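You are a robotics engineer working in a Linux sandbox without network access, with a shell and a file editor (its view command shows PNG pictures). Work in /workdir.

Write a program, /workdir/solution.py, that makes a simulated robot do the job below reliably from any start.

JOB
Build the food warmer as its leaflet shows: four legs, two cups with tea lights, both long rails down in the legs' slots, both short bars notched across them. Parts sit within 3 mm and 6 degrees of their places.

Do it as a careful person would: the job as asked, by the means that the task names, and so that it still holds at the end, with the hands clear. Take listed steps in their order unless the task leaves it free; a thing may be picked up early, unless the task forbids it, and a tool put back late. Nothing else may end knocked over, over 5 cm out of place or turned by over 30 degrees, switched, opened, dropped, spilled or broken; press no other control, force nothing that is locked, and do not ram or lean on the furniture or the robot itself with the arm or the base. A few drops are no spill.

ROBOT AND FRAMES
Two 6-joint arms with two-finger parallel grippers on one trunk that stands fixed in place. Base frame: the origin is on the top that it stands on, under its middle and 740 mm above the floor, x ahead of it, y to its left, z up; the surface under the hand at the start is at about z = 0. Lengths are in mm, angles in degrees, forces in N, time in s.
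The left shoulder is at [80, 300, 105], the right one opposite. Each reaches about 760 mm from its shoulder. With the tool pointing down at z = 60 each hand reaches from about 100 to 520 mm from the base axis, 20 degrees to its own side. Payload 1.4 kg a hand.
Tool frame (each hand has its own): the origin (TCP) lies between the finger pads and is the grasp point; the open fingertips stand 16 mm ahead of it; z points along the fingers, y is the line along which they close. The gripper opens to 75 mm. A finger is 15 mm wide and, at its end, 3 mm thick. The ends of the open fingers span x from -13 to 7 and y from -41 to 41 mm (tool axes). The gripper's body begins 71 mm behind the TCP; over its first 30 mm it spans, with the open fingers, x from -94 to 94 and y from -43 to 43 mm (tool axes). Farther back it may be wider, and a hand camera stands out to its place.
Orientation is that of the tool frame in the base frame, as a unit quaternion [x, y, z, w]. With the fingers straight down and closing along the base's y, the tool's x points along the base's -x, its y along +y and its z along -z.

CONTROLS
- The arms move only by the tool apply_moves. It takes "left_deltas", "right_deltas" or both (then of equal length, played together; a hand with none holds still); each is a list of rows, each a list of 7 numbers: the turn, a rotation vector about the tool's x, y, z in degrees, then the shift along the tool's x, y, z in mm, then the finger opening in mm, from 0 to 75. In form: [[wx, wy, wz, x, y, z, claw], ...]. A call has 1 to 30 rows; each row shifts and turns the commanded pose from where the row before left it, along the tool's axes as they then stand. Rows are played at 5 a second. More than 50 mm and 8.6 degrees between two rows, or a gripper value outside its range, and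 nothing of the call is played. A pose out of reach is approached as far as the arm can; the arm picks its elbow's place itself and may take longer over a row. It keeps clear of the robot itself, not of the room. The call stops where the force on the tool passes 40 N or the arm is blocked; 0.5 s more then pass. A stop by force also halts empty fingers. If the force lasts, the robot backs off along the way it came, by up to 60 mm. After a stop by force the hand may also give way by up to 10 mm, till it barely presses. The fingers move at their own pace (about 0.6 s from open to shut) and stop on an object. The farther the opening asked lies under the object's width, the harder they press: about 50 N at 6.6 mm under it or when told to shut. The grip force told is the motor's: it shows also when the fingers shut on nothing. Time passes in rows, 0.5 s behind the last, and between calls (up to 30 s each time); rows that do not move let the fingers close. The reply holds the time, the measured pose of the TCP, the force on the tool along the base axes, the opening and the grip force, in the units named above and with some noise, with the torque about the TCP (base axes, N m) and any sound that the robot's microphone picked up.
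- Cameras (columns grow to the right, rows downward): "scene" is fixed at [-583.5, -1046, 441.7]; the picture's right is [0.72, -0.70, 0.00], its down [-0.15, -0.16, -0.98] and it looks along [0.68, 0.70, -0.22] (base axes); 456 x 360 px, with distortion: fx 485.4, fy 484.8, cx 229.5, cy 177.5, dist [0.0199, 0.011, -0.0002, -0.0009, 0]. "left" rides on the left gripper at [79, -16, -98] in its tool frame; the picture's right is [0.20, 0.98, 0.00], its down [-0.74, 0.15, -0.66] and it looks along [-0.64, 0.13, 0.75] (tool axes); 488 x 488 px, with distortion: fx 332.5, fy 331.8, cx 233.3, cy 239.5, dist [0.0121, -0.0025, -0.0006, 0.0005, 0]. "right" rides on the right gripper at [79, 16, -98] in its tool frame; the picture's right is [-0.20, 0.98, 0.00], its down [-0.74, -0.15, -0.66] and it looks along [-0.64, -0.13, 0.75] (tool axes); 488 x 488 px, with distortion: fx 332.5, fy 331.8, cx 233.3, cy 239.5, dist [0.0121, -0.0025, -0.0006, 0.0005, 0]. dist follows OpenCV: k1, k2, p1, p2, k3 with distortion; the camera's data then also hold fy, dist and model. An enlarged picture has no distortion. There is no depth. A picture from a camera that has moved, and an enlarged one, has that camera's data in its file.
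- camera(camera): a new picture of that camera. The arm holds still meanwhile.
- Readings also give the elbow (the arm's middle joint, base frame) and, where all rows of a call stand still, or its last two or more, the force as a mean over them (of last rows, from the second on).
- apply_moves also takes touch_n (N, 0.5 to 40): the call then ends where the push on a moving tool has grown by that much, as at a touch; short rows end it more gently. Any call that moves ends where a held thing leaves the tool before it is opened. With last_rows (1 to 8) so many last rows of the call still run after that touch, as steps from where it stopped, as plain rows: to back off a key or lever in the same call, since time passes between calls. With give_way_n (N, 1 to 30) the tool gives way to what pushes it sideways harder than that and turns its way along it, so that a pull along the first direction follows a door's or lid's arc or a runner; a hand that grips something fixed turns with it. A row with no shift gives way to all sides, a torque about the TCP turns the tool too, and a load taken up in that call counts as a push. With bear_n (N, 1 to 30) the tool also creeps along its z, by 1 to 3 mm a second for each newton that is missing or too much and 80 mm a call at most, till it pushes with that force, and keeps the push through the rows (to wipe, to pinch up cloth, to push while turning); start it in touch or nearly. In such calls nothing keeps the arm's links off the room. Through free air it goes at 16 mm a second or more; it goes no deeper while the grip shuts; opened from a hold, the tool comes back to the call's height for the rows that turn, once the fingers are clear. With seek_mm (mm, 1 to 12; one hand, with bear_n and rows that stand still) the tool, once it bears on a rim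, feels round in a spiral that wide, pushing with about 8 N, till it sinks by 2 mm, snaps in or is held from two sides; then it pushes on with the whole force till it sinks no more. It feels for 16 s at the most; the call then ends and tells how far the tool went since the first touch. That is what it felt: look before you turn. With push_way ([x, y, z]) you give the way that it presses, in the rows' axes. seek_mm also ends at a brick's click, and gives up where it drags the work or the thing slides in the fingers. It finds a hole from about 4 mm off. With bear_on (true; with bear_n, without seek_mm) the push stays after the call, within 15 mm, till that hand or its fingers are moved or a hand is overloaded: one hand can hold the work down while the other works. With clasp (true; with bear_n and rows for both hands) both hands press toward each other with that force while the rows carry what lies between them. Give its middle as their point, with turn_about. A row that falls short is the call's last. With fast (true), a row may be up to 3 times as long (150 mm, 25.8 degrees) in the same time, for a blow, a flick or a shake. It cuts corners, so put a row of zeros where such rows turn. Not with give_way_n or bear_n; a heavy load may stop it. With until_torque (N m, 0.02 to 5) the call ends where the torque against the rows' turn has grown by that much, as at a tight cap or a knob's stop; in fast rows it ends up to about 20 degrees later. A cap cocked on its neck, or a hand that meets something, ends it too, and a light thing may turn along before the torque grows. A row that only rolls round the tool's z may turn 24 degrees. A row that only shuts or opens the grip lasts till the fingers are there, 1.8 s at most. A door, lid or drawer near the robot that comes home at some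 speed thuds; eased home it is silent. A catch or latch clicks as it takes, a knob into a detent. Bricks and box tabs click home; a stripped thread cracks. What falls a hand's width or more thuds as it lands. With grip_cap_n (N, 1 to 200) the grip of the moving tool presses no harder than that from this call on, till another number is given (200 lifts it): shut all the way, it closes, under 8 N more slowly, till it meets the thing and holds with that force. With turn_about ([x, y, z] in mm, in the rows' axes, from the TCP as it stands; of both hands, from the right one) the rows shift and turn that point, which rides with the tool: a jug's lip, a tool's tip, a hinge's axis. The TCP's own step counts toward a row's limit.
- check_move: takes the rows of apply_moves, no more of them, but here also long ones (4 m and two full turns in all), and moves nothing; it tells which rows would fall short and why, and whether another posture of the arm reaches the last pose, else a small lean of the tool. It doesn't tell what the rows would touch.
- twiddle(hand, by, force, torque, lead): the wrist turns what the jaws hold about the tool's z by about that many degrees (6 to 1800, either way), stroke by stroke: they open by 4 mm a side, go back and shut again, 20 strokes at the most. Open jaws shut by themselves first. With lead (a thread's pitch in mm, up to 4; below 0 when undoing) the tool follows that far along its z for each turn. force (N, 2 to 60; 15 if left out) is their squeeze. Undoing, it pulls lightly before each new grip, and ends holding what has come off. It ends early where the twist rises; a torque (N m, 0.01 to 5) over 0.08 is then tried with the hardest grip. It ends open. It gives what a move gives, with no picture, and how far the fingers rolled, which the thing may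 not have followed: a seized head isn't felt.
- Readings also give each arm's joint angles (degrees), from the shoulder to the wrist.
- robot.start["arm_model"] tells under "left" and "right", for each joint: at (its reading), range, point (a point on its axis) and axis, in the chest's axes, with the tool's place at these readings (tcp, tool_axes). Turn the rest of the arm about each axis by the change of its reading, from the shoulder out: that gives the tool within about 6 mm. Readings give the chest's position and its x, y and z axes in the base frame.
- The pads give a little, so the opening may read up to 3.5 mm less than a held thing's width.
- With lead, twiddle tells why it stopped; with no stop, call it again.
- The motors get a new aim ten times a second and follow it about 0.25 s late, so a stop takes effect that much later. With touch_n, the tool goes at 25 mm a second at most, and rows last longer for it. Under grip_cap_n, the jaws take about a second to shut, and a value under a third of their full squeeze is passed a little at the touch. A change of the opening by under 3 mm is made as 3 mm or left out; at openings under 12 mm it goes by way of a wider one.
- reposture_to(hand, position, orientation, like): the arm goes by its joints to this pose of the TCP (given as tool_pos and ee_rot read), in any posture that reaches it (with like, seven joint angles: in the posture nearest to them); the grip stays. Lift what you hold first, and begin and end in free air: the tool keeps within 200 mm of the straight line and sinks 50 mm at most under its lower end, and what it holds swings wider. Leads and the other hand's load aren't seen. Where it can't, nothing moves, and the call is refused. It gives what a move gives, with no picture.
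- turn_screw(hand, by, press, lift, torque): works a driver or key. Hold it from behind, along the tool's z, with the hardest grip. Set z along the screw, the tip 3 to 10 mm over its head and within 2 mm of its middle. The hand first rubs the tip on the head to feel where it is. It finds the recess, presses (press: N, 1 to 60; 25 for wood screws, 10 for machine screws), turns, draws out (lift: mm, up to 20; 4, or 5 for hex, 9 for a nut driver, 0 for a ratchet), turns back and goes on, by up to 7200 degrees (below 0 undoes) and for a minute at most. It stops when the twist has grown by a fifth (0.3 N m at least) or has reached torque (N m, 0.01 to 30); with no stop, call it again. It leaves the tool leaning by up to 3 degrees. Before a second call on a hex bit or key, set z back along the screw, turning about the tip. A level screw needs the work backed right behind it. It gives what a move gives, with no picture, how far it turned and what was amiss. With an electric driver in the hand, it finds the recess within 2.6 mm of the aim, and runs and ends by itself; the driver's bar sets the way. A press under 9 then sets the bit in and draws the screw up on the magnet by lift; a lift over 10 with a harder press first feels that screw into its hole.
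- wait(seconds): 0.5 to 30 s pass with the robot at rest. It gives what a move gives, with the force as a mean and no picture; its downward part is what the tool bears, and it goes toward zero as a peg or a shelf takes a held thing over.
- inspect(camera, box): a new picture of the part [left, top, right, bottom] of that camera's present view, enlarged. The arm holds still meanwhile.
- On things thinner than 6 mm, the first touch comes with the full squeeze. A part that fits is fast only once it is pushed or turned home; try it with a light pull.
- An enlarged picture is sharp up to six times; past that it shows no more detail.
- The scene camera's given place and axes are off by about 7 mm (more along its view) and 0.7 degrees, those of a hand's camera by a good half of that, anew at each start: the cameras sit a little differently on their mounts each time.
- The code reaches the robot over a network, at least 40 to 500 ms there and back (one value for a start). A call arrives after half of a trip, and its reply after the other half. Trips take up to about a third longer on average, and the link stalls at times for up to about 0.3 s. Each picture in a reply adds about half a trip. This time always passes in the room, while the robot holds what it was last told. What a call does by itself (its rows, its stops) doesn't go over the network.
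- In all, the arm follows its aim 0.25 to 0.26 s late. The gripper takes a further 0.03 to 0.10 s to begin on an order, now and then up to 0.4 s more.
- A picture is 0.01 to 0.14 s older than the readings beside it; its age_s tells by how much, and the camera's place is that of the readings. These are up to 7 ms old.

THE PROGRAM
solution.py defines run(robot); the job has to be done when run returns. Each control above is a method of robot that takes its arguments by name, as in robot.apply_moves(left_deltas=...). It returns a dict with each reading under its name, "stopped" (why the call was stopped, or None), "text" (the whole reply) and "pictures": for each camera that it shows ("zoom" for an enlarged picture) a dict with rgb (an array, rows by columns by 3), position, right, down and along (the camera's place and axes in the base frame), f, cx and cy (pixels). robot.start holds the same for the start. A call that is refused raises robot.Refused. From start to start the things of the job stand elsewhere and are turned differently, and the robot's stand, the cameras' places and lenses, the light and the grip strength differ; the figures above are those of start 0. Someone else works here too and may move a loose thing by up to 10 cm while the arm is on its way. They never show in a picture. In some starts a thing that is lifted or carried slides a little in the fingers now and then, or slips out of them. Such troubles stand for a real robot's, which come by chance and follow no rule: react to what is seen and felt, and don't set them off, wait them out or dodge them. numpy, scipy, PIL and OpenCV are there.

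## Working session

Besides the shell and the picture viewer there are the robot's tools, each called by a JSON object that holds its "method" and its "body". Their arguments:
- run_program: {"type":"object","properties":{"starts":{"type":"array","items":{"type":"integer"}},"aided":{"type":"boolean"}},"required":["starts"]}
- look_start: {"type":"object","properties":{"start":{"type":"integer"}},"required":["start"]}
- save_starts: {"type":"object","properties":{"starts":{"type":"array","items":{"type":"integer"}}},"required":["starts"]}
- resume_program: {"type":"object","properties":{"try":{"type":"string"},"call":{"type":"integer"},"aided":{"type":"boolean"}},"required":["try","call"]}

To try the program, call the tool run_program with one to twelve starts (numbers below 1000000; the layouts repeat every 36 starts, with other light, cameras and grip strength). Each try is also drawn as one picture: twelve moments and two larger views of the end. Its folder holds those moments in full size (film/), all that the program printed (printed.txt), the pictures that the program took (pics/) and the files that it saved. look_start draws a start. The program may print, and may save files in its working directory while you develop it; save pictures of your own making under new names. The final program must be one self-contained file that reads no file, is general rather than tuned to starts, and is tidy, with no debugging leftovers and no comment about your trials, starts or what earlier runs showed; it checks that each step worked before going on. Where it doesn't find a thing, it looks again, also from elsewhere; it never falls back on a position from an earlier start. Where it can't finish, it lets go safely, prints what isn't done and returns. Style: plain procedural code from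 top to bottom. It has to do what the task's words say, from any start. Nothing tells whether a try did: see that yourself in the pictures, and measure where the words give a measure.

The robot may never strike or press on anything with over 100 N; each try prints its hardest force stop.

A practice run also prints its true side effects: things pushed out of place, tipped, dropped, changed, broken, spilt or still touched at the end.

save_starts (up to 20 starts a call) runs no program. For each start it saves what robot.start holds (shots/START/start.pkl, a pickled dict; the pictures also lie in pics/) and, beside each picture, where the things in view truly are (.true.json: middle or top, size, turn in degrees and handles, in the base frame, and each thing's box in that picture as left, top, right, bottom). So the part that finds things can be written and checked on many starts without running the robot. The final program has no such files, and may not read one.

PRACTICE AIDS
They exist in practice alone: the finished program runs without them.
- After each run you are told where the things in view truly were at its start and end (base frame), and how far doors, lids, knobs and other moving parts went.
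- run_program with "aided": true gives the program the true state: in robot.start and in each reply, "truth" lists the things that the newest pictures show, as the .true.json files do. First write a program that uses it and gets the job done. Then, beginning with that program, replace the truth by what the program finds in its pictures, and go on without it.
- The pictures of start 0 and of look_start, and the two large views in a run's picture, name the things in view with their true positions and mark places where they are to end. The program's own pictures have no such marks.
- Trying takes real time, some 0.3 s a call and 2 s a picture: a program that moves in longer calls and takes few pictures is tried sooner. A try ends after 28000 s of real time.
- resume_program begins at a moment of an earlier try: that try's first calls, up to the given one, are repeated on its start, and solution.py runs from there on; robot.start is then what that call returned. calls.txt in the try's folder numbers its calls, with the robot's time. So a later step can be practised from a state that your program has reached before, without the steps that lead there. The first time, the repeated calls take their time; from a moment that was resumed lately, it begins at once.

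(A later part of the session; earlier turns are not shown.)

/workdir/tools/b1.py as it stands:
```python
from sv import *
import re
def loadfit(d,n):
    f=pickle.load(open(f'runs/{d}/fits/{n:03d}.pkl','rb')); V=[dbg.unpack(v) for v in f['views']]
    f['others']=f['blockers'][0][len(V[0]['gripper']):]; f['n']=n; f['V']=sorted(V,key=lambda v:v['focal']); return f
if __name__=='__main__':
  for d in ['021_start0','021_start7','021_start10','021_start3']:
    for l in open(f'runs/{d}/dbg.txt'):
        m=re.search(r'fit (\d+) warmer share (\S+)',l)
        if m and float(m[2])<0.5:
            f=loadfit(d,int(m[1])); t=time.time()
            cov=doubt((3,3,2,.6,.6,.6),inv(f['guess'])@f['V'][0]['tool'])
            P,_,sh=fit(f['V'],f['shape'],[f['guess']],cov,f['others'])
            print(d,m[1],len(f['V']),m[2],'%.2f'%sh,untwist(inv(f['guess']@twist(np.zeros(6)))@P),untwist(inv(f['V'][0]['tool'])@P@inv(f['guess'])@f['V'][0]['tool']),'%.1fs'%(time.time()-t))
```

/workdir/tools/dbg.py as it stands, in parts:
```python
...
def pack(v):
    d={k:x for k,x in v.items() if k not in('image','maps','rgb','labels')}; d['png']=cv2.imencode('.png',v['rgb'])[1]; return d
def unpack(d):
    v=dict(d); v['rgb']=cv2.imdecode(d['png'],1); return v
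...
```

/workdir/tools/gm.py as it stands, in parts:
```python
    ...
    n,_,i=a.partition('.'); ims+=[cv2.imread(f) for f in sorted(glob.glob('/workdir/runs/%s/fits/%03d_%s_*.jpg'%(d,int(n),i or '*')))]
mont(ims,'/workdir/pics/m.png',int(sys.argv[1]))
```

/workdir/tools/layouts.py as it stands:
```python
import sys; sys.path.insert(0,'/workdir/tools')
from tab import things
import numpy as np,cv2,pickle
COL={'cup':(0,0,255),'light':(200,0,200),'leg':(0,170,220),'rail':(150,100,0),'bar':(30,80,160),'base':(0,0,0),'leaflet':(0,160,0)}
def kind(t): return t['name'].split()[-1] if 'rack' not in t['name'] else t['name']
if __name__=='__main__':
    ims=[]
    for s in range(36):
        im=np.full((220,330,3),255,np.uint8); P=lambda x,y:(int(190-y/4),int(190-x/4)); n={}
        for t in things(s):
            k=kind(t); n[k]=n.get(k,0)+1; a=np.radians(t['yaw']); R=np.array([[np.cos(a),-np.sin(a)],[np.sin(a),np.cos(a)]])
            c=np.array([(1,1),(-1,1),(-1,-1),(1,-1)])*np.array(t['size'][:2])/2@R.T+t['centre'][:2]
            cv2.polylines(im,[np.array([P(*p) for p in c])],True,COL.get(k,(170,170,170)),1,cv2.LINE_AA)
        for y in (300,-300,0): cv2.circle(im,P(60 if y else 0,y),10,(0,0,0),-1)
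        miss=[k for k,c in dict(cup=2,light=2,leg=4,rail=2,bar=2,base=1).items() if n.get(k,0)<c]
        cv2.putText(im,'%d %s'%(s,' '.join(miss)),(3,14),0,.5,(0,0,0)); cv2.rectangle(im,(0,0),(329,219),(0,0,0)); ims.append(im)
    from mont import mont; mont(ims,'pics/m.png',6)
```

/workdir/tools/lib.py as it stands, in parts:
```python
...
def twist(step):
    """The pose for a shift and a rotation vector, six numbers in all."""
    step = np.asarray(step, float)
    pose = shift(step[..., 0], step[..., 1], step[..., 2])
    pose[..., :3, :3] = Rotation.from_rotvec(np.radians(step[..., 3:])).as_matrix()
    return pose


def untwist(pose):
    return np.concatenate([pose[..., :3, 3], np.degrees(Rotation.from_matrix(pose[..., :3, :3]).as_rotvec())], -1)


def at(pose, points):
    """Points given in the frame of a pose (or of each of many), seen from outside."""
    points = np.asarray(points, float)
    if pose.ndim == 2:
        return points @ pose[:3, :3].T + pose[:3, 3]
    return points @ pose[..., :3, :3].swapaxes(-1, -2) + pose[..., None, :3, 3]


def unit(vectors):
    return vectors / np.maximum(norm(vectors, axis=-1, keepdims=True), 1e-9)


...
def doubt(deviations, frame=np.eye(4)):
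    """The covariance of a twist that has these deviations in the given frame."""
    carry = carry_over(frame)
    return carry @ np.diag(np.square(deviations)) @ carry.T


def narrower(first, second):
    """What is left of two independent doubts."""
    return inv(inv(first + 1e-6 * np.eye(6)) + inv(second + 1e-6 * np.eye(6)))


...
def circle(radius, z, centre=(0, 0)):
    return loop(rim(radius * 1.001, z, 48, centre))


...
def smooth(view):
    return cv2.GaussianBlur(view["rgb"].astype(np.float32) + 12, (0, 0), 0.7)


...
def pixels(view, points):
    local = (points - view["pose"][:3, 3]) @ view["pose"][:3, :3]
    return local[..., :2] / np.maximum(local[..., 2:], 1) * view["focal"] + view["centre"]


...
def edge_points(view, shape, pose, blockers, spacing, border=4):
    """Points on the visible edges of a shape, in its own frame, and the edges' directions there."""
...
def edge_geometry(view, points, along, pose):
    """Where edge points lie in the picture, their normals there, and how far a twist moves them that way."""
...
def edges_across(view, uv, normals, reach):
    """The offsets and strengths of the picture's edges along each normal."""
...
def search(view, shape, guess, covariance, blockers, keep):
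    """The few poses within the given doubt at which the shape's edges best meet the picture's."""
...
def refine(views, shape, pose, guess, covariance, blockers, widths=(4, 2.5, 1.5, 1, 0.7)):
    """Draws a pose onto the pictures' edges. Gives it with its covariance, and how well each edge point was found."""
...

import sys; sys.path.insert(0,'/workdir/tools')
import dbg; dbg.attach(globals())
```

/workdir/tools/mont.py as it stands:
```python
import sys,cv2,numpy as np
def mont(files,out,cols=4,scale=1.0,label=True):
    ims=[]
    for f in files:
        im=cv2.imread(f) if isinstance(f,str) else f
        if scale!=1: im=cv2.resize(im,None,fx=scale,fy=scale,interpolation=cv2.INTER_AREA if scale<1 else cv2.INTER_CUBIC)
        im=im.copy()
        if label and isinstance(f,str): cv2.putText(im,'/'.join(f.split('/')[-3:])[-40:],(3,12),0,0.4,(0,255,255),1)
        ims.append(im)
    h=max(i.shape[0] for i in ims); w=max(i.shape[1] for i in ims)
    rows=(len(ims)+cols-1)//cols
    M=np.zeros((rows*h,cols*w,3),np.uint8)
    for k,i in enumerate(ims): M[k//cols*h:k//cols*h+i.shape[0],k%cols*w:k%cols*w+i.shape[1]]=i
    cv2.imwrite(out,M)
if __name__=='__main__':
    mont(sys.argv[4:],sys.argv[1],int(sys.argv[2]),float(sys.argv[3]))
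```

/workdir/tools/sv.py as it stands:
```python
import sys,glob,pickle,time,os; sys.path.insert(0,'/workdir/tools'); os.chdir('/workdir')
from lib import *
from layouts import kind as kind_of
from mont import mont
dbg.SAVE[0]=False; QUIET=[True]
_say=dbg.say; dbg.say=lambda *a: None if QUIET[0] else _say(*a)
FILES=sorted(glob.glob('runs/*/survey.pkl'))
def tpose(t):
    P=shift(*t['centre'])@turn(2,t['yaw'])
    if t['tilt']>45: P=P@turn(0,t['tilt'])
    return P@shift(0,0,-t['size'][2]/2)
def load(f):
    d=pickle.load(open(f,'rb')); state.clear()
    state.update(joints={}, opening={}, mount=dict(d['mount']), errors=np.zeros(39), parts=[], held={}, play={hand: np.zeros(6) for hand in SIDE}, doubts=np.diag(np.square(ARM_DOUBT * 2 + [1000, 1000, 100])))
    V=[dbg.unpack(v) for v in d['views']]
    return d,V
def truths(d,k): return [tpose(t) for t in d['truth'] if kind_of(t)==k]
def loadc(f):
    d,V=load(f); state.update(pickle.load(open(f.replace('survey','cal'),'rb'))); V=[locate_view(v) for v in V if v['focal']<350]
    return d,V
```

View /workdir/pics/m2.png

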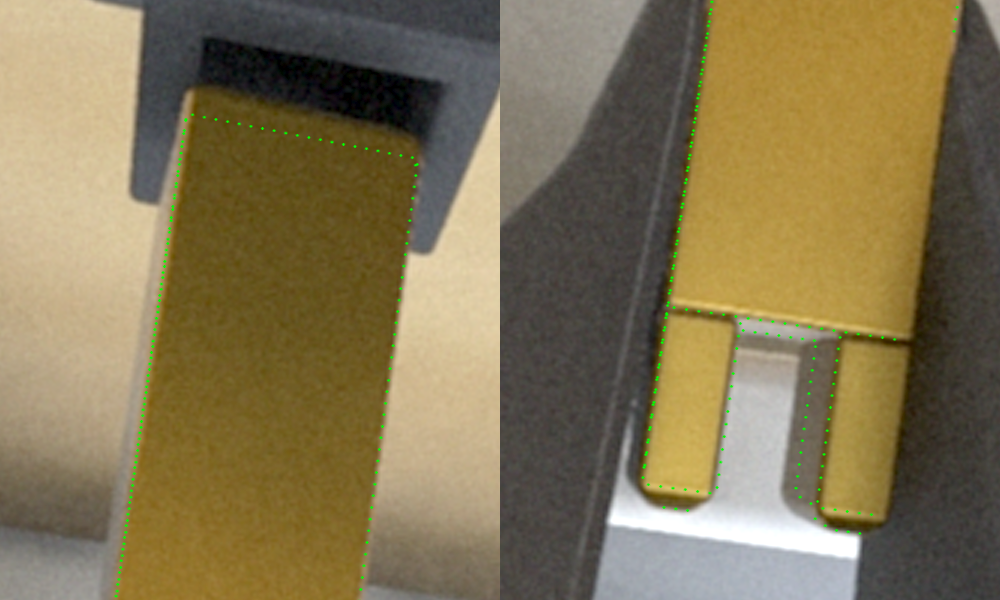

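```bash
cd /workdir; ls runs/024_start1/pics | sed -n '100,112p'; ls runs/024_start1/pics | wc -l; f=$(ls runs/024_start1/pics/*true* 2>/dev/null | sed -n 60p); echo $f; [ -n "$f" ] && python -c "
import json,sys; d=json.load(open('$f')); print(json.dumps(d)[:1500])"; sed -n 245,256p runs/024_start1/calls.txt | cut -c1-200; du -sh runs; df -h /workdir | tail -1
```

```text
1053_left.png
1054_zoom.json
1054_zoom.png
1059_left.json
1059_left.png
1060_zoom.json
1060_zoom.png
1063_left.json
1063_left.png
1064_zoom.json
1064_zoom.png
1072_left.json
1072_left.png
726

245 393.9 s inspect
246 396.1 s apply_moves
247 397.5 s apply_moves
248 398.8 s apply_moves
249 400.2 s apply_moves
250 401.6 s apply_moves
251 401.6 s camera
252 401.7 s inspect
253 404.0 s apply_moves
254 405.4 s apply_moves
255 407.1 s apply_moves
256 408.9 s apply_moves
8.3G	runs
/dev/vda        252G  9.9G   72G  13% /
```

```bash
cd /workdir; python - <<'E'
import pickle
d=pickle.load(open('runs/024_start1/looked_0371.pkl','rb'))
for T in d['truth'][-8:]:
    for t in T: print({k:v for k,v in t.items() if k in('name','centre','yaw','size','tilt','top')})
    print()
print(d['truth'][-1][0].keys() if d['truth'][-1] else None)
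E
```

```text
{'name': 'cast iron warmer base', 'centre': [420.0, 4.0, 18.0], 'size': [224.0, 160.0, 35.0], 'yaw': 178.0, 'tilt': 0}
{'name': 'slotted brass leg', 'centre': [489.0, 219.0, 52.0], 'size': [18.0, 18.0, 88.0], 'yaw': -104.0, 'tilt': 0}
{'name': 'slotted brass leg', 'centre': [551.0, 203.0, 52.0], 'size': [18.0, 18.0, 88.0], 'yaw': -14.0, 'tilt': 0}
{'name': 'slotted brass leg', 'centre': [509.0, -55.0, 77.0], 'size': [18.0, 18.0, 88.0], 'yaw': -5.0, 'tilt': 0}
{'name': 'slotted brass leg', 'centre': [536.0, 141.0, 52.0], 'size': [18.0, 18.0, 88.0], 'yaw': -104.0, 'tilt': 0}
{'name': 'long steel rail', 'centre': [175.0, -209.0, 12.0], 'size': [224.0, 6.0, 24.0], 'yaw': 89.0, 'tilt': 0}
{'name': 'short copper bar', 'centre': [328.0, -196.0, 20.0], 'size': [160.0, 6.0, 24.0], 'yaw': -89.0, 'tilt': 0}
{'name': 'red candle cup', 'centre': [381.0, 5.0, 23.0], 'size': [47.0, 47.0, 20.0], 'yaw': 130.0, 'tilt': 0}
{'name': 'tea light', 'centre': [461.0, 3.0, 30.0], 'size': [38.0, 38.0, 24.0], 'yaw': -57.0, 'tilt': 0}
{'name': 'long steel rail', 'centre': [377.0, -286.0, 17.0], 'size': [224.0, 6.0, 24.0], 'yaw': -96.0, 'tilt': 3}
{'name': 'short copper bar', 'centre': [229.0, -60.0, 12.0], 'size': [160.0, 6.0, 24.0], 'yaw': 103.0, 'tilt': 0}
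{'name': 'red candle cup', 'centre': [460.0, 4.0, 23.0], 'size': [47.0, 47.0, 20.0], 'yaw': -29.0, 'tilt': 0}
{'name': 'tea light', 'centre': [381.0, 5.0, 30.0], 'size': [38.0, 38.0, 24.0], 'yaw': -41.0, 'tilt': 0}
{'name': 'bar rack', 'centre': [388.0, -195.0, 9.0], 'size': [80.0, 160.0, 18.0], 'yaw': -89.0, 'tilt': 0}
{'name': 'leg rack', 'centre': [512.0, 180.0, 14.0], 'size': [112.0, 112.0, 28.0], 'yaw': -104.0, 'tilt': 0}
{'name': 'warmer leaflet', 'centre': [583.0, -315.0, 133.0], 'size': [420.0, 193.0, 265.0], 'yaw': -90.0, 'tilt': 0}

{'name': 'cast iron warmer base', 'centre': [420.0, 4.0, 18.0], 'size': [224.0, 160.0, 35.0], 'yaw': 178.0, 'tilt': 0}
{'name': 'slotted brass leg', 'centre': [489.0, 219.0, 52.0], 'size': [18.0, 18.0, 88.0], 'yaw': -104.0, 'tilt': 0}
{'name': 'slotted brass leg', 'centre': [551.0, 203.0, 52.0], 'size': [18.0, 18.0, 88.0], 'yaw': -14.0, 'tilt': 0}
{'name': 'slotted brass leg', 'centre': [509.0, -55.0, 77.0], 'size': [18.0, 18.0, 88.0], 'yaw': -5.0, 'tilt': 0}
{'name': 'slotted brass leg', 'centre': [536.0, 141.0, 52.0], 'size': [18.0, 18.0, 88.0], 'yaw': -104.0, 'tilt': 0}
{'name': 'long steel rail', 'centre': [175.0, -209.0, 12.0], 'size': [224.0, 6.0, 24.0], 'yaw': 89.0, 'tilt': 0}
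{'name': 'short copper bar', 'centre': [328.0, -196.0, 20.0], 'size': [160.0, 6.0, 24.0], 'yaw': -89.0, 'tilt': 0}
{'name': 'red candle cup', 'centre': [381.0, 5.0, 23.0], 'size': [47.0, 47.0, 20.0], 'yaw': 130.0, 'tilt': 0}
{'name': 'tea light', 'centre': [461.0, 3.0, 30.0], 'size': [38.0, 38.0, 24.0], 'yaw': -57.0, 'tilt': 0}
{'name': 'long steel rail', 'centre': [377.0, -286.0, 17.0], 'size': [224.0, 6.0, 24.0], 'yaw': -96.0, 'tilt': 3}
{'name': 'short copper bar', 'centre': [229.0, -60.0, 12.0], 'size': [160.0, 6.0, 24.0], 'yaw': 103.0, 'tilt': 0}
{'name': 'red candle cup', 'centre': [460.0, 4.0, 23.0], 'size': [47.0, 47.0, 20.0], 'yaw': -29.0, 'tilt': 0}
{'name': 'tea light', 'centre': [381.0, 5.0, 30.0], 'size': [38.0, 38.0, 24.0], 'yaw': -41.0, 'tilt': 0}
{'name': 'bar rack', 'centre': [388.0, -195.0, 9.0], 'size': [80.0, 160.0, 18.0], 'yaw': -89.0, 'tilt': 0}
{'name': 'leg rack', 'centre': [512.0, 180.0, 14.0], 'size': [112.0, 112.0, 28.0], 'yaw': -104.0, 'tilt': 0}
{'name': 'warmer leaflet', 'centre': [583.0, -315.0, 133.0], 'size': [420.0, 193.0, 265.0], 'yaw': -90.0, 'tilt': 0}

{'name': 'cast iron warmer base', 'centre': [420.0, 4.0, 18.0], 'size': [224.0, 160.0, 35.0], 'yaw': 178.0, 'tilt': 0}
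{'name': 'slotted brass leg', 'centre': [489.0, 219.0, 52.0], 'size': [18.0, 18.0, 88.0], 'yaw': -104.0, 'tilt': 0}
{'name': 'slotted brass leg', 'centre': [551.0, 203.0, 52.0], 'size': [18.0, 18.0, 88.0], 'yaw': -14.0, 'tilt': 0}
{'name': 'slotted brass leg', 'centre': [509.0, -57.0, 147.0], 'size': [18.0, 18.0, 88.0], 'yaw': -5.0, 'tilt': 0}
{'name': 'slotted brass leg', 'centre': [536.0, 141.0, 52.0], 'size': [18.0, 18.0, 88.0], 'yaw': -104.0, 'tilt': 0}
{'name': 'long steel rail', 'centre': [175.0, -209.0, 12.0], 'size': [224.0, 6.0, 24.0], 'yaw': 89.0, 'tilt': 0}
{'name': 'short copper bar', 'centre': [328.0, -196.0, 20.0], 'size': [160.0, 6.0, 24.0], 'yaw': -89.0, 'tilt': 0}
{'name': 'red candle cup', 'centre': [381.0, 5.0, 23.0], 'size': [47.0, 47.0, 20.0], 'yaw': 130.0, 'tilt': 0}
{'name': 'tea light', 'centre': [461.0, 3.0, 30.0], 'size': [38.0, 38.0, 24.0], 'yaw': -57.0, 'tilt': 0}
{'name': 'long steel rail', 'centre': [377.0, -286.0, 17.0], 'size': [224.0, 6.0, 24.0], 'yaw': -96.0, 'tilt': 3}
{'name': 'short copper bar', 'centre': [229.0, -60.0, 12.0], 'size': [160.0, 6.0, 24.0], 'yaw': 103.0, 'tilt': 0}
{'name': 'red candle cup', 'centre': [460.0, 4.0, 23.0], 'size': [47.0, 47.0, 20.0], 'yaw': -29.0, 'tilt': 0}
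{'name': 'tea light', 'centre': [381.0, 5.0, 30.0], 'size': [38.0, 38.0, 24.0], 'yaw': -41.0, 'tilt': 0}
{'name': 'bar rack', 'centre': [388.0, -195.0, 9.0], 'size': [80.0, 160.0, 18.0], 'yaw': -89.0, 'tilt': 0}
{'name': 'warmer leaflet', 'centre': [583.0, -315.0, 133.0], 'size': [420.0, 193.0, 265.0], 'yaw': -90.0, 'tilt': 0}
{'name': 'leg rack', 'centre': [512.0, 180.0, 14.0], 'size': [112.0, 112.0, 28.0], 'yaw': -104.0, 'tilt': 0}

{'name': 'cast iron warmer base', 'centre': [420.0, 4.0, 18.0], 'size': [224.0, 160.0, 35.0], 'yaw': 178.0, 'tilt': 0}
{'name': 'slotted brass leg', 'centre': [489.0, 219.0, 52.0], 'size': [18.0, 18.0, 88.0], 'yaw': -104.0, 'tilt': 0}
{'name': 'slotted brass leg', 'centre': [551.0, 203.0, 52.0], 'size': [18.0, 18.0, 88.0], 'yaw': -14.0, 'tilt': 0}
{'name': 'slotted brass leg', 'centre': [509.0, -57.0, 147.0], 'size': [18.0, 18.0, 88.0], 'yaw': -5.0, 'tilt': 0}
{'name': 'slotted brass leg', 'centre': [536.0, 141.0, 52.0], 'size': [18.0, 18.0, 88.0], 'yaw': -104.0, 'tilt': 0}
{'name': 'long steel rail', 'centre': [175.0, -209.0, 12.0], 'size': [224.0, 6.0, 24.0], 'yaw': 89.0, 'tilt': 0}
{'name': 'short copper bar', 'centre': [328.0, -196.0, 20.0], 'size': [160.0, 6.0, 24.0], 'yaw': -89.0, 'tilt': 0}
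{'name': 'red candle cup', 'centre': [381.0, 5.0, 23.0], 'size': [47.0, 47.0, 20.0], 'yaw': 130.0, 'tilt': 0}
{'name': 'tea light', 'centre': [461.0, 3.0, 30.0], 'size': [38.0, 38.0, 24.0], 'yaw': -57.0, 'tilt': 0}
{'name': 'long steel rail', 'centre': [377.0, -286.0, 17.0], 'size': [224.0, 6.0, 24.0], 'yaw': -96.0, 'tilt': 3}
{'name': 'short copper bar', 'centre': [229.0, -60.0, 12.0], 'size': [160.0, 6.0, 24.0], 'yaw': 103.0, 'tilt': 0}
{'name': 'red candle cup', 'centre': [460.0, 4.0, 23.0], 'size': [47.0, 47.0, 20.0], 'yaw': -29.0, 'tilt': 0}
{'name': 'tea light', 'centre': [381.0, 5.0, 30.0], 'size': [38.0, 38.0, 24.0], 'yaw': -41.0, 'tilt': 0}
{'name': 'bar rack', 'centre': [388.0, -195.0, 9.0], 'size': [80.0, 160.0, 18.0], 'yaw': -89.0, 'tilt': 0}
{'name': 'warmer leaflet', 'centre': [583.0, -315.0, 133.0], 'size': [420.0, 193.0, 265.0], 'yaw': -90.0, 'tilt': 0}
{'name': 'leg rack', 'centre': [512.0, 180.0, 14.0], 'size': [112.0, 112.0, 28.0], 'yaw': -104.0, 'tilt': 0}

{'name': 'cast iron warmer base', 'centre': [420.0, 4.0, 18.0], 'size': [224.0, 160.0, 35.0], 'yaw': 178.0, 'tilt': 0}
{'name': 'slotted brass leg', 'centre': [489.0, 219.0, 52.0], 'size': [18.0, 18.0, 88.0], 'yaw': -104.0, 'tilt': 0}
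{'name': 'slotted brass leg', 'centre': [551.0, 203.0, 52.0], 'size': [18.0, 18.0, 88.0], 'yaw': -14.0, 'tilt': 0}
{'name': 'slotted brass leg', 'centre': [415.0, 59.0, 164.0], 'size': [18.0, 18.0, 88.0], 'yaw': 24.0, 'tilt': 70}
{'name': 'slotted brass leg', 'centre': [536.0, 141.0, 52.0], 'size': [18.0, 18.0, 88.0], 'yaw': -104.0, 'tilt': 0}
{'name': 'long steel rail', 'centre': [175.0, -209.0, 12.0], 'size': [224.0, 6.0, 24.0], 'yaw': 89.0, 'tilt': 0}
{'name': 'short copper bar', 'centre': [328.0, -196.0, 20.0], 'size': [160.0, 6.0, 24.0], 'yaw': -89.0, 'tilt': 0}
{'name': 'red candle cup', 'centre': [381.0, 5.0, 23.0], 'size': [47.0, 47.0, 20.0], 'yaw': 130.0, 'tilt': 0}
{'name': 'tea light', 'centre': [461.0, 3.0, 30.0], 'size': [38.0, 38.0, 24.0], 'yaw': -57.0, 'tilt': 0}
{'name': 'long steel rail', 'centre': [377.0, -286.0, 17.0], 'size': [224.0, 6.0, 24.0], 'yaw': -96.0, 'tilt': 3}
{'name': 'short copper bar', 'centre': [229.0, -60.0, 12.0], 'size': [160.0, 6.0, 24.0], 'yaw': 103.0, 'tilt': 0}
{'name': 'red candle cup', 'centre': [460.0, 4.0, 23.0], 'size': [47.0, 47.0, 20.0], 'yaw': -29.0, 'tilt': 0}
{'name': 'tea light', 'centre': [381.0, 5.0, 30.0], 'size': [38.0, 38.0, 24.0], 'yaw': -41.0, 'tilt': 0}
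{'name': 'leg rack', 'centre': [512.0, 180.0, 14.0], 'size': [112.0, 112.0, 28.0], 'yaw': -104.0, 'tilt': 0}
{'name': 'bar rack', 'centre': [388.0, -195.0, 9.0], 'size': [80.0, 160.0, 18.0], 'yaw': -89.0, 'tilt': 0}
{'name': 'white nozzle', 'centre': [311.0, -486.0, 28.0], 'size': [36.0, 36.0, 92.0], 'yaw': -90.0, 'tilt': 90}

{'name': 'cast iron warmer base', 'centre': [420.0, 4.0, 18.0], 'size': [224.0, 160.0, 35.0], 'yaw': 178.0, 'tilt': 0}
{'name': 'slotted brass leg', 'centre': [489.0, 219.0, 52.0], 'size': [18.0, 18.0, 88.0], 'yaw': -104.0, 'tilt': 0}
{'name': 'slotted brass leg', 'centre': [551.0, 203.0, 52.0], 'size': [18.0, 18.0, 88.0], 'yaw': -14.0, 'tilt': 0}
{'name': 'slotted brass leg', 'centre': [384.0, 31.0, 192.0], 'size': [18.0, 18.0, 88.0], 'yaw': -134.0, 'tilt': 65}
{'name': 'slotted brass leg', 'centre': [536.0, 141.0, 52.0], 'size': [18.0, 18.0, 88.0], 'yaw': -104.0, 'tilt': 0}
{'name': 'long steel rail', 'centre': [175.0, -209.0, 12.0], 'size': [224.0, 6.0, 24.0], 'yaw': 89.0, 'tilt': 0}
{'name': 'short copper bar', 'centre': [328.0, -196.0, 20.0], 'size': [160.0, 6.0, 24.0], 'yaw': -89.0, 'tilt': 0}
{'name': 'red candle cup', 'centre': [381.0, 5.0, 23.0], 'size': [47.0, 47.0, 20.0], 'yaw': 130.0, 'tilt': 0}
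{'name': 'tea light', 'centre': [461.0, 3.0, 30.0], 'size': [38.0, 38.0, 24.0], 'yaw': -57.0, 'tilt': 0}
{'name': 'long steel rail', 'centre': [377.0, -286.0, 17.0], 'size': [224.0, 6.0, 24.0], 'yaw': -96.0, 'tilt': 3}
{'name': 'short copper bar', 'centre': [229.0, -60.0, 12.0], 'size': [160.0, 6.0, 24.0], 'yaw': 103.0, 'tilt': 0}
{'name': 'red candle cup', 'centre': [460.0, 4.0, 23.0], 'size': [47.0, 47.0, 20.0], 'yaw': -29.0, 'tilt': 0}
{'name': 'tea light', 'centre': [381.0, 5.0, 30.0], 'size': [38.0, 38.0, 24.0], 'yaw': -41.0, 'tilt': 0}
{'name': 'leg rack', 'centre': [512.0, 180.0, 14.0], 'size': [112.0, 112.0, 28.0], 'yaw': -104.0, 'tilt': 0}
{'name': 'bar rack', 'centre': [388.0, -195.0, 9.0], 'size': [80.0, 160.0, 18.0], 'yaw': -89.0, 'tilt': 0}
{'name': 'white nozzle', 'centre': [311.0, -486.0, 28.0], 'size': [36.0, 36.0, 92.0], 'yaw': -90.0, 'tilt': 90}

{'name': 'cast iron warmer base', 'centre': [420.0, 4.0, 18.0], 'size': [224.0, 160.0, 35.0], 'yaw': 178.0, 'tilt': 0}
{'name': 'slotted brass leg', 'centre': [489.0, 219.0, 52.0], 'size': [18.0, 18.0, 88.0], 'yaw': -104.0, 'tilt': 0}
{'name': 'slotted brass leg', 'centre': [551.0, 203.0, 52.0], 'size': [18.0, 18.0, 88.0], 'yaw': -14.0, 'tilt': 0}
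{'name': 'slotted brass leg', 'centre': [262.0, 85.0, 181.0], 'size': [18.0, 18.0, 88.0], 'yaw': 14.0, 'tilt': 73}
{'name': 'slotted brass leg', 'centre': [536.0, 141.0, 52.0], 'size': [18.0, 18.0, 88.0], 'yaw': -104.0, 'tilt': 0}
{'name': 'long steel rail', 'centre': [175.0, -209.0, 12.0], 'size': [224.0, 6.0, 24.0], 'yaw': 89.0, 'tilt': 0}
{'name': 'short copper bar', 'centre': [328.0, -196.0, 20.0], 'size': [160.0, 6.0, 24.0], 'yaw': -89.0, 'tilt': 0}
{'name': 'red candle cup', 'centre': [381.0, 5.0, 23.0], 'size': [47.0, 47.0, 20.0], 'yaw': 130.0, 'tilt': 0}
{'name': 'tea light', 'centre': [461.0, 3.0, 30.0], 'size': [38.0, 38.0, 24.0], 'yaw': -57.0, 'tilt': 0}
{'name': 'long steel rail', 'centre': [377.0, -286.0, 17.0], 'size': [224.0, 6.0, 24.0], 'yaw': -96.0, 'tilt': 3}
{'name': 'short copper bar', 'centre': [229.0, -60.0, 12.0], 'size': [160.0, 6.0, 24.0], 'yaw': 103.0, 'tilt': 0}
{'name': 'red candle cup', 'centre': [460.0, 4.0, 23.0], 'size': [47.0, 47.0, 20.0], 'yaw': -29.0, 'tilt': 0}
{'name': 'tea light', 'centre': [381.0, 5.0, 30.0], 'size': [38.0, 38.0, 24.0], 'yaw': -41.0, 'tilt': 0}
{'name': 'white nozzle', 'centre': [311.0, -486.0, 28.0], 'size': [36.0, 36.0, 92.0], 'yaw': -90.0, 'tilt': 90}
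{'name': 'leg rack', 'centre': [512.0, 180.0, 14.0], 'size': [112.0, 112.0, 28.0], 'yaw': -104.0, 'tilt': 0}
{'name': 'square post', 'centre': [435.0, -545.0, 104.0], 'size': [14.0, 14.0, 191.0], 'yaw': -90.0, 'tilt': 0}

{'name': 'cast iron warmer base', 'centre': [420.0, 4.0, 18.0], 'size': [224.0, 160.0, 35.0], 'yaw': 178.0, 'tilt': 0}
{'name': 'slotted brass leg', 'centre': [489.0, 219.0, 52.0], 'size': [18.0, 18.0, 88.0], 'yaw': -104.0, 'tilt': 0}
{'name': 'slotted brass leg', 'centre': [551.0, 203.0, 52.0], 'size': [18.0, 18.0, 88.0], 'yaw': -14.0, 'tilt': 0}
{'name': 'slotted brass leg', 'centre': [350.0, -14.0, 174.0], 'size': [18.0, 18.0, 88.0], 'yaw': 47.0, 'tilt': 49}
{'name': 'slotted brass leg', 'centre': [536.0, 141.0, 52.0], 'size': [18.0, 18.0, 88.0], 'yaw': -104.0, 'tilt': 0}
{'name': 'long steel rail', 'centre': [175.0, -209.0, 12.0], 'size': [224.0, 6.0, 24.0], 'yaw': 89.0, 'tilt': 0}
{'name': 'short copper bar', 'centre': [328.0, -196.0, 20.0], 'size': [160.0, 6.0, 24.0], 'yaw': -89.0, 'tilt': 0}
{'name': 'red candle cup', 'centre': [381.0, 5.0, 23.0], 'size': [47.0, 47.0, 20.0], 'yaw': 130.0, 'tilt': 0}
{'name': 'tea light', 'centre': [461.0, 3.0, 30.0], 'size': [38.0, 38.0, 24.0], 'yaw': -57.0, 'tilt': 0}
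{'name': 'long steel rail', 'centre': [377.0, -286.0, 17.0], 'size': [224.0, 6.0, 24.0], 'yaw': -96.0, 'tilt': 3}
{'name': 'short copper bar', 'centre': [229.0, -60.0, 12.0], 'size': [160.0, 6.0, 24.0], 'yaw': 103.0, 'tilt': 0}
{'name': 'red candle cup', 'centre': [460.0, 4.0, 23.0], 'size': [47.0, 47.0, 20.0], 'yaw': -29.0, 'tilt': 0}
{'name': 'tea light', 'centre': [381.0, 5.0, 30.0], 'size': [38.0, 38.0, 24.0], 'yaw': -41.0, 'tilt': 0}
{'name': 'bar rack', 'centre': [388.0, -195.0, 9.0], 'size': [80.0, 160.0, 18.0], 'yaw': -89.0, 'tilt': 0}
{'name': 'leg rack', 'centre': [512.0, 180.0, 14.0], 'size': [112.0, 112.0, 28.0], 'yaw': -104.0, 'tilt': 0}
{'name': 'white nozzle', 'centre': [311.0, -486.0, 28.0], 'size': [36.0, 36.0, 92.0], 'yaw': -90.0, 'tilt': 90}

dict_keys(['name', 'centre', 'size', 'yaw', 'tilt', 'foot_top_z'])
```

```bash
cd /workdir; cat > tools/st.py <<'E'
import re,glob,sys,numpy as np
np.set_printoptions(precision=1,suppress=True,linewidth=170)
# first-try statistics of insertions
for d in sorted(glob.glob('runs/02[24]_start*')):
    L=[l for l in open(d+'/dbg.txt') if 'candidate' not in l]
    out=[];cur=None
    for l in L:
        m=re.search(r'gripped (\w+)',l)
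        if m: cur=[m[1],[]]; out.append(cur)
        m=re.search(r'PASSED (\w+) \S+ height (\S+)',l)
        if m and cur: cur[1].append(float(m[2]))
    print(d[5:],' '.join('%s%s'%(k[0:2],'/'.join('%.0f'%h for h in H)) for k,H in out))
E
python tools/st.py
```

```text
022_start0 cu1 cu0 li2 li3 le0 le0 le0 le0 ra2 ra0 ba0 ba2
022_start10 cu1 cu1 li5 li1 le1 le0 le-0 le-0 ra-0 ra1 ba-1 ba1
022_start14 cu0 cu0 li1 li1 le0 le0 le-2 le-2 le-0 ra0
022_start3 cu1 cu0 li3 li2 le-0 le-1 le-0 le1 ra-1 ra0 ba0 ba1
022_start6 cu1 cu0 li1 li2 le0 le1 le-0 le0 ra-0
022_start7 cu1 cu0 li3 li4 li4 le-1 le-0 le0 le1 ra4/2/1 ra1 ba-1 ba ba-0
024_start1 cu1 cu1 li1 li3 le19/21/21/22 le15/19/2 le0 le5 le-1 ra-2 ra ra5/4/4/4/4/4/4/4/4/4
024_start11 cu1 cu0 li2 li3 le0 le-0 le-0 le-0 ra1 ra0 ba-2 ba-2
024_start12 cu0 cu0 li1 li2 li3 le0 le-0 le-1 le-0 le0 ra1/-0 ra-1 ba12/1 ba-0
024_start13 cu1 cu-4 li1 li2 le0 le-0 le0 le1 ra0 ra2 ba-1 ba-1
024_start14 cu0 cu0 li0 li1 le0 le-1 le0 le-0 ra0 ra ra1 ba-2 ba2
024_start15 cu1 cu0 li3 li2 le0 le-0 le20/22/2 le0 ra-1 ra-1 ba-1 ba ba2
024_start2 cu1 cu0 li2 li5 le2 le-0 le-1 le-1 ra-2 ra1 ba-1 ba-0
024_start4 cu1 cu2 li1 li4 le-3 le-0 le-1 le1 ra ra
024_start5 cu0 cu0 li1 li1 le-1 le-1 le0 le1 ra0 ra1 ba1 ba11/-0
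024_start6 cu-3/-2 cu1 li4 li1 le0 le0 le-0 le0 ra1 ra ra ra ra2 ba-2 ba12/-1
024_start8 cu0 cu0 li3 li4 le3/5/6 le0 le1 le-0 ra15/3/-1 ra-0 ba10/-1
024_start9 cu0 cu1 li1 li3 le-1 le1 le0 le0 ra-0 ra ra ra
```

```bash
cd /workdir; cat > tools/t1.py <<'E'
import sys; sys.path.insert(0,'/workdir/tools')
from b1 import *
import dbg
d=loadfit('024_start1',1)
ims=[]
for v in d['V'][:2]:
    im=cv2.resize(v['rgb'][:,:,::-1],None,fx=3,fy=3,interpolation=cv2.INTER_CUBIC)
    im=np.clip((im/255.)**0.55*255*1.2,0,255).astype(np.uint8)
    P,D=edge_points(v,d['shape'],d['res'][0],[],6)
    for u in pixels(v,at(d['res'][0],P)): cv2.circle(im,(int((u[0]*3+1)*16),int((u[1]*3+1)*16)),12,(0,255,0),-1,cv2.LINE_AA,4)
    ims.append(im[450:1200])
cv2.imwrite('/workdir/pics/m.png',np.vstack(ims))
print(np.sqrt(np.diag(d['res'][1])))
E
python tools/t1.py
```

```text
[0.05 0.04 0.13 0.05 0.09 0.07]
```

View /workdir/pics/m.png

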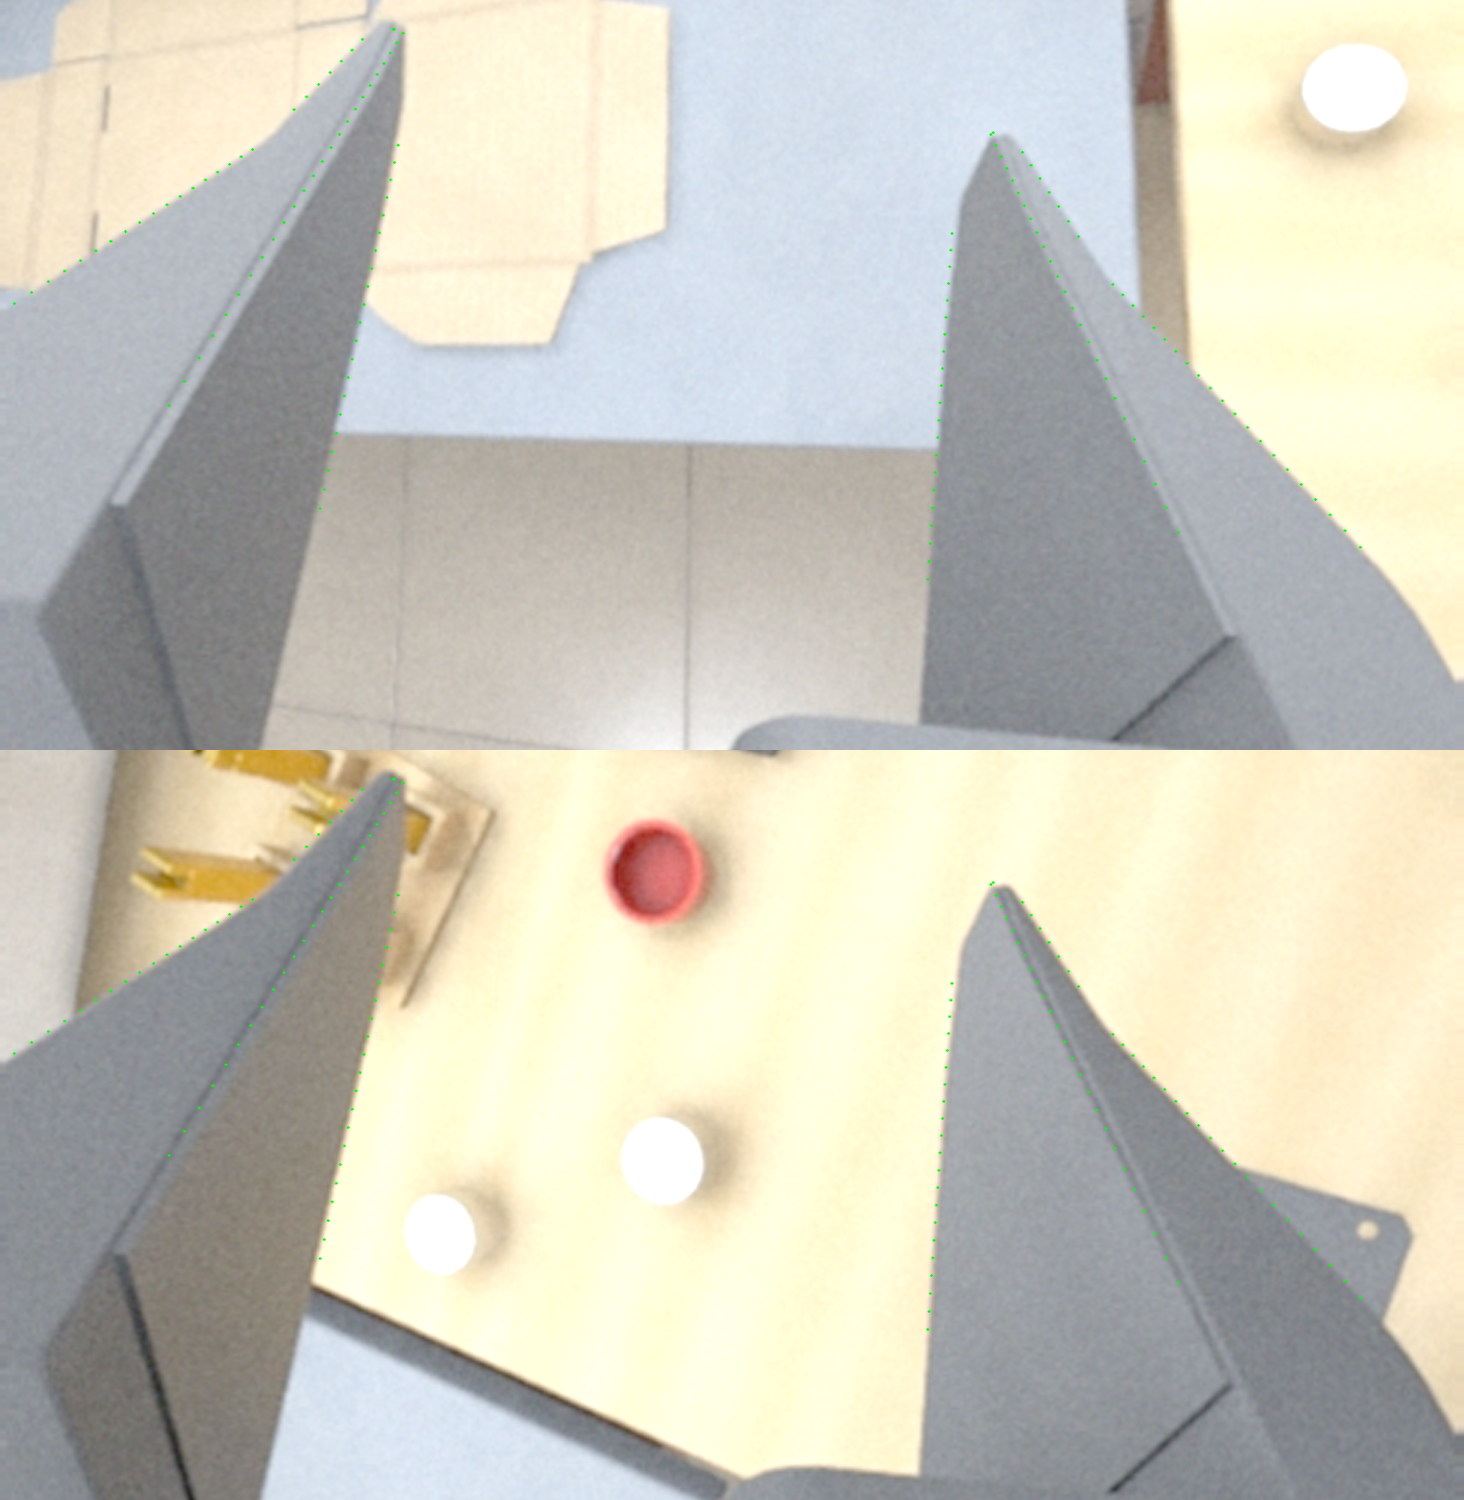

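```bash
cd /workdir; cat tools/sv.py | head -20; cat > tools/t2.py <<'E'
import sys; sys.path.insert(0,'/workdir/tools')
from b1 import *
import dbg,glob
rng=np.random.default_rng(1)
for d in sorted(glob.glob('runs/02[24]_start*')):
  for n in (1,2):
    f=loadfit(d[5:],n); V=[dict(v,image=smooth(v),maps={}) for v in f['V']]; g=f['guess']; cov=f['cov']; t=time.time()
    B=[[] for v in V]
    def sc(P): 
        r=refine(V,f['shape'],P,g,cov,B,widths=(1.5,1,0.7,0.7)); return r[2].mean(),r[0]
    s0,P0=sc(f['res'][0])
    best=(s0,P0)
    for k in range(14):
        step=rng.multivariate_normal(np.zeros(6),narrower(cov,doubt((.5,.5,.7,1,1,1))))
        s,P=sc(best[1]@twist(step))
        if s>best[0]: best=(s,P)
    print(d[5:],n,'%.3f %.3f'%(s0,best[0]),untwist(inv(g)@f['res'][0]),untwist(inv(f['res'][0])@best[1]),'%.0fs'%(time.time()-t),flush=True)
E
python tools/t2.py
```

```text
import sys,glob,pickle,time,os; sys.path.insert(0,'/workdir/tools'); os.chdir('/workdir')
from lib import *
from layouts import kind as kind_of
from mont import mont
dbg.SAVE[0]=False; QUIET=[True]
_say=dbg.say; dbg.say=lambda *a: None if QUIET[0] else _say(*a)
FILES=sorted(glob.glob('runs/*/survey.pkl'))
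def tpose(t):
    P=shift(*t['centre'])@turn(2,t['yaw'])
    if t['tilt']>45: P=P@turn(0,t['tilt'])
    return P@shift(0,0,-t['size'][2]/2)
def load(f):
    d=pickle.load(open(f,'rb')); state.clear()
    state.update(joints={}, opening={}, mount=dict(d['mount']), errors=np.zeros(39), parts=[], held={}, play={hand: np.zeros(6) for hand in SIDE}, doubts=np.diag(np.square(ARM_DOUBT * 2 + [1000, 1000, 100])))
    V=[dbg.unpack(v) for v in d['views']]
    return d,V
def truths(d,k): return [tpose(t) for t in d['truth'] if kind_of(t)==k]
def loadc(f):
    d,V=load(f); state.update(pickle.load(open(f.replace('survey','cal'),'rb'))); V=[locate_view(v) for v in V if v['focal']<350]
    return d,V
022_start0 1 0.772 0.774 [-4.8   4.    1.47  0.25 -0.3   0.01] [ 0.03  0.   -0.02  0.01  0.03  0.01] 0s
022_start0 2 0.733 0.733 [ 0.    1.12 -5.24 -0.14  0.08 -0.16] [-0.01  0.    0.01 -0.   -0.01  0.01] 1s
022_start10 1 0.802 0.803 [-4.06  0.99  3.34  0.63 -0.15  0.58] [ 0.07  0.01 -0.09  0.02  0.02  0.04] 0s
022_start10 2 0.731 0.778 [ 3.85  1.83 -7.55  0.49 -0.09  1.04] [ 0.25 -0.81 -0.23 -0.6  -0.17 -1.48] 1s
022_start14 1 0.791 0.792 [-1.83  1.18  4.03 -0.15 -0.34  0.17] [ 0.   -0.    0.01  0.    0.   -0.01] 0s
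022_start14 2 0.732 0.732 [-0.82 -1.49 -3.71 -0.23 -0.14  0.01] [ 0.    0.    0.01 -0.    0.    0.  ] 1s
022_start3 1 0.812 0.813 [-1.51  1.17 -1.59 -0.3  -0.27  0.29] [ 0.    0.    0.   -0.    0.01  0.  ] 0s
022_start3 2 0.737 0.738 [-3.23 -3.59  5.23  0.11 -0.14 -0.33] [-0.    0.01  0.02 -0.01 -0.01  0.01] 0s
022_start6 1 0.835 0.835 [-1.9   1.91  0.74 -0.08 -0.26  0.26] [-0.01 -0.    0.01  0.   -0.02 -0.  ] 1s
022_start6 2 0.765 0.768 [-5.4  -4.04  3.03  0.38 -0.02 -0.11] [-0.    0.    0.02 -0.01 -0.01  0.01] 0s
022_start7 1 0.827 0.828 [ 3.63 -1.26  0.4   0.26  0.12  0.58] [-0.   -0.    0.01  0.01 -0.01 -0.01] 0s
022_start7 2 0.756 0.756 [-1.79  4.68  1.53  0.02 -0.06 -0.95] [-0.01  0.01  0.03 -0.01 -0.02  0.02] 0s
024_start1 1 0.743 0.773 [ 8.57 -3.52 -2.83 -0.52  0.53 -0.76] [ 0.33  0.81 -0.25  0.7   0.02  1.45] 0s
024_start1 2 0.779 0.780 [ 5.12  2.53  0.41  0.02  0.36 -0.06] [-0.01  0.    0.01 -0.   -0.01  0.  ] 0s
024_start11 1 0.811 0.812 [-5.65  0.96  4.05  0.18  0.17  0.27] [ 0.01  0.   -0.01  0.    0.01  0.01] 0s
024_start11 2 0.814 0.814 [ 2.28  1.85  1.97 -0.3  -0.27  0.02] [ 0.   -0.   -0.    0.    0.01 -0.  ] 0s
024_start12 1 0.722 0.725 [ 1.25  0.57 -0.48  0.02 -0.22 -0.15] [ 0.01 -0.    0.01  0.01  0.   -0.01] 0s
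024_start12 2 0.811 0.812 [-0.45 -0.28 -0.76 -0.21 -0.01 -0.04] [-0.01  0.    0.02  0.   -0.01  0.01] 0s
024_start13 1 0.820 0.820 [ 0.83  1.78 -4.87  0.03 -0.23 -0.01] [ 0. -0.  0. -0.  0. -0.] 0s
024_start13 2 0.801 0.801 [ 3.7   2.67 -3.   -0.09  0.28  0.12] [ 0.    0.   -0.01 -0.    0.    0.  ] 0s
024_start14 1 0.791 0.791 [-1.82  1.18  4.02 -0.14 -0.34  0.17] [-0.   -0.    0.02 -0.   -0.   -0.01] 0s
024_start14 2 0.733 0.733 [-0.83 -1.48 -3.7  -0.23 -0.15  0.02] [-0.    0.    0.   -0.01 -0.01  0.  ] 0s
024_start15 1 0.795 0.796 [-5.44 -5.98  1.86  0.6   0.21  0.27] [ 0.11  0.05 -0.15  0.04  0.01  0.1 ] 0s
024_start15 2 0.752 0.753 [ 1.31  3.26  0.72 -0.16 -0.14 -0.27] [ 0.    0.    0.01 -0.01  0.   -0.  ] 0s
024_start2 1 0.772 0.774 [-3.86 -2.25  0.18 -0.26 -0.11  0.26] [ 0.03  0.01 -0.02  0.01  0.    0.02] 0s
024_start2 2 0.757 0.759 [-0.81 -0.59  0.42 -0.21  0.28 -0.49] [ 0.01 -0.   -0.01  0.    0.01 -0.01] 0s
024_start4 1 0.832 0.832 [ 3.46 -2.12  5.14  0.36  0.17  0.21] [-0.   -0.    0.    0.   -0.01 -0.  ] 0s
024_start4 2 0.757 0.758 [-3.82 -1.01  4.42  0.03 -0.01 -0.01] [ 0.01 -0.    0.    0.    0.01  0.  ] 0s
024_start5 1 0.823 0.824 [-2.22  2.61  1.71  0.32 -0.    0.3 ] [ 0.01  0.   -0.02 -0.01  0.02  0.01] 0s
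024_start5 2 0.773 0.775 [-3.49 -0.2   0.9   0.11 -0.37 -0.15] [ 0.01  0.   -0.   -0.01 -0.01 -0.  ] 0s
024_start6 1 0.838 0.838 [-1.9   1.91  0.74 -0.09 -0.26  0.26] [-0.01 -0.    0.01  0.01 -0.02  0.  ] 0s
024_start6 2 0.759 0.760 [-5.41 -4.05  3.11  0.4  -0.03 -0.1 ] [ 0.    0.   -0.01 -0.01  0.    0.  ] 0s
024_start8 1 0.785 0.786 [ 0.59 -3.43  1.59  0.68  0.25  0.39] [-0.01 -0.    0.03  0.   -0.01 -0.01] 0s
024_start8 2 0.786 0.786 [-2.02 -0.05 -1.88 -0.02 -0.46  0.01] [-0.    0.   -0.01  0.01  0.01 -0.  ] 0s
024_start9 1 0.798 0.823 [ 2.18 -1.97 -3.88 -0.46 -0.29 -0.85] [ 0.26  0.79 -0.21  0.62 -0.09  1.45] 0s
024_start9 2 0.764 0.764 [-0.55  1.48  4.35  0.08 -0.23  0.02] [ 0.   -0.    0.   -0.    0.01  0.  ] 0s
```

```bash
cd /workdir; cat > tools/t3.py <<'E'
import sys; sys.path.insert(0,'/workdir/tools')
from b1 import *
import dbg,glob
rng=np.random.default_rng(1)
FITS=[]
for d in sorted(glob.glob('runs/02[24]_start*')):
  if d.endswith(('022_start6','022_start14')): continue
  for n in (1,2):
    f=loadfit(d[5:],n); V=[dict(v,image=smooth(v),maps={}) for v in f['V']]; g=f['guess']; cov=f['cov']
    B=[[] for v in V]
    def sc(P): 
        r=refine(V,f['shape'],P,g,cov,B,widths=(1.5,1,0.7,0.7)); return r[2].mean(),r[0]
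    best=sc(f['res'][0])
    for s_ in (1,-1):
      for sy in (1,-1):
        s,P=sc(best[1]@twist(np.array([0.3,0.8*s_,-0.2,0.65*s_,0,1.45*s_])))
        if s>best[0]+0.01: best=(s,P)
    FITS.append(dict(name=d[5:],n=n,V=[dbg.pack(v) for v in V],g=g,cov=cov,P=best[1],op=V[0]['opening']))
pickle.dump(FITS,open('tools/fingers.pkl','wb'))
# mean rectified strips across each line
lines=[((8.4, -0.93, 13), (8.76, 2.63, -60)), ((7.32, 3.33, 12), (7.41, 6.61, -7)),((7.64, 7.55, -13), (7.9, 21.01, -46)), ((-6.69, -0.33, 12), (-39.12, 1.4, -24))]
out=[]
for n in (1,2):
  row=[]
  for s in (1,-1):
    for a,b in lines:
      acc=np.zeros((60,37))
      for F in FITS:
        if F['n']!=n: continue
        for v in F['V']:
          v=dbg.unpack(v); v['image']=smooth(v)
          A,Bp=[(np.add(p,(0,F['op']/2,0))*(1,s,1)) for p in (a,b)]
          pts=np.linspace(A,Bp,60); uv,nr,_=edge_geometry(v,pts,unit(np.tile(Bp-A,(60,1))),F['P'])
          o,st=edges_across(v,uv,nr,9); acc+=st
      row.append(np.pad(acc/acc.max(),((0,2),(0,2)),constant_values=0.5))
  out.append(np.hstack(row))
cv2.imwrite('pics/m.png',cv2.resize((255*np.vstack(out)).astype(np.uint8),None,fx=4,fy=4,interpolation=cv2.INTER_NEAREST))
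E
python tools/t3.py
```

```text
(no output)
```

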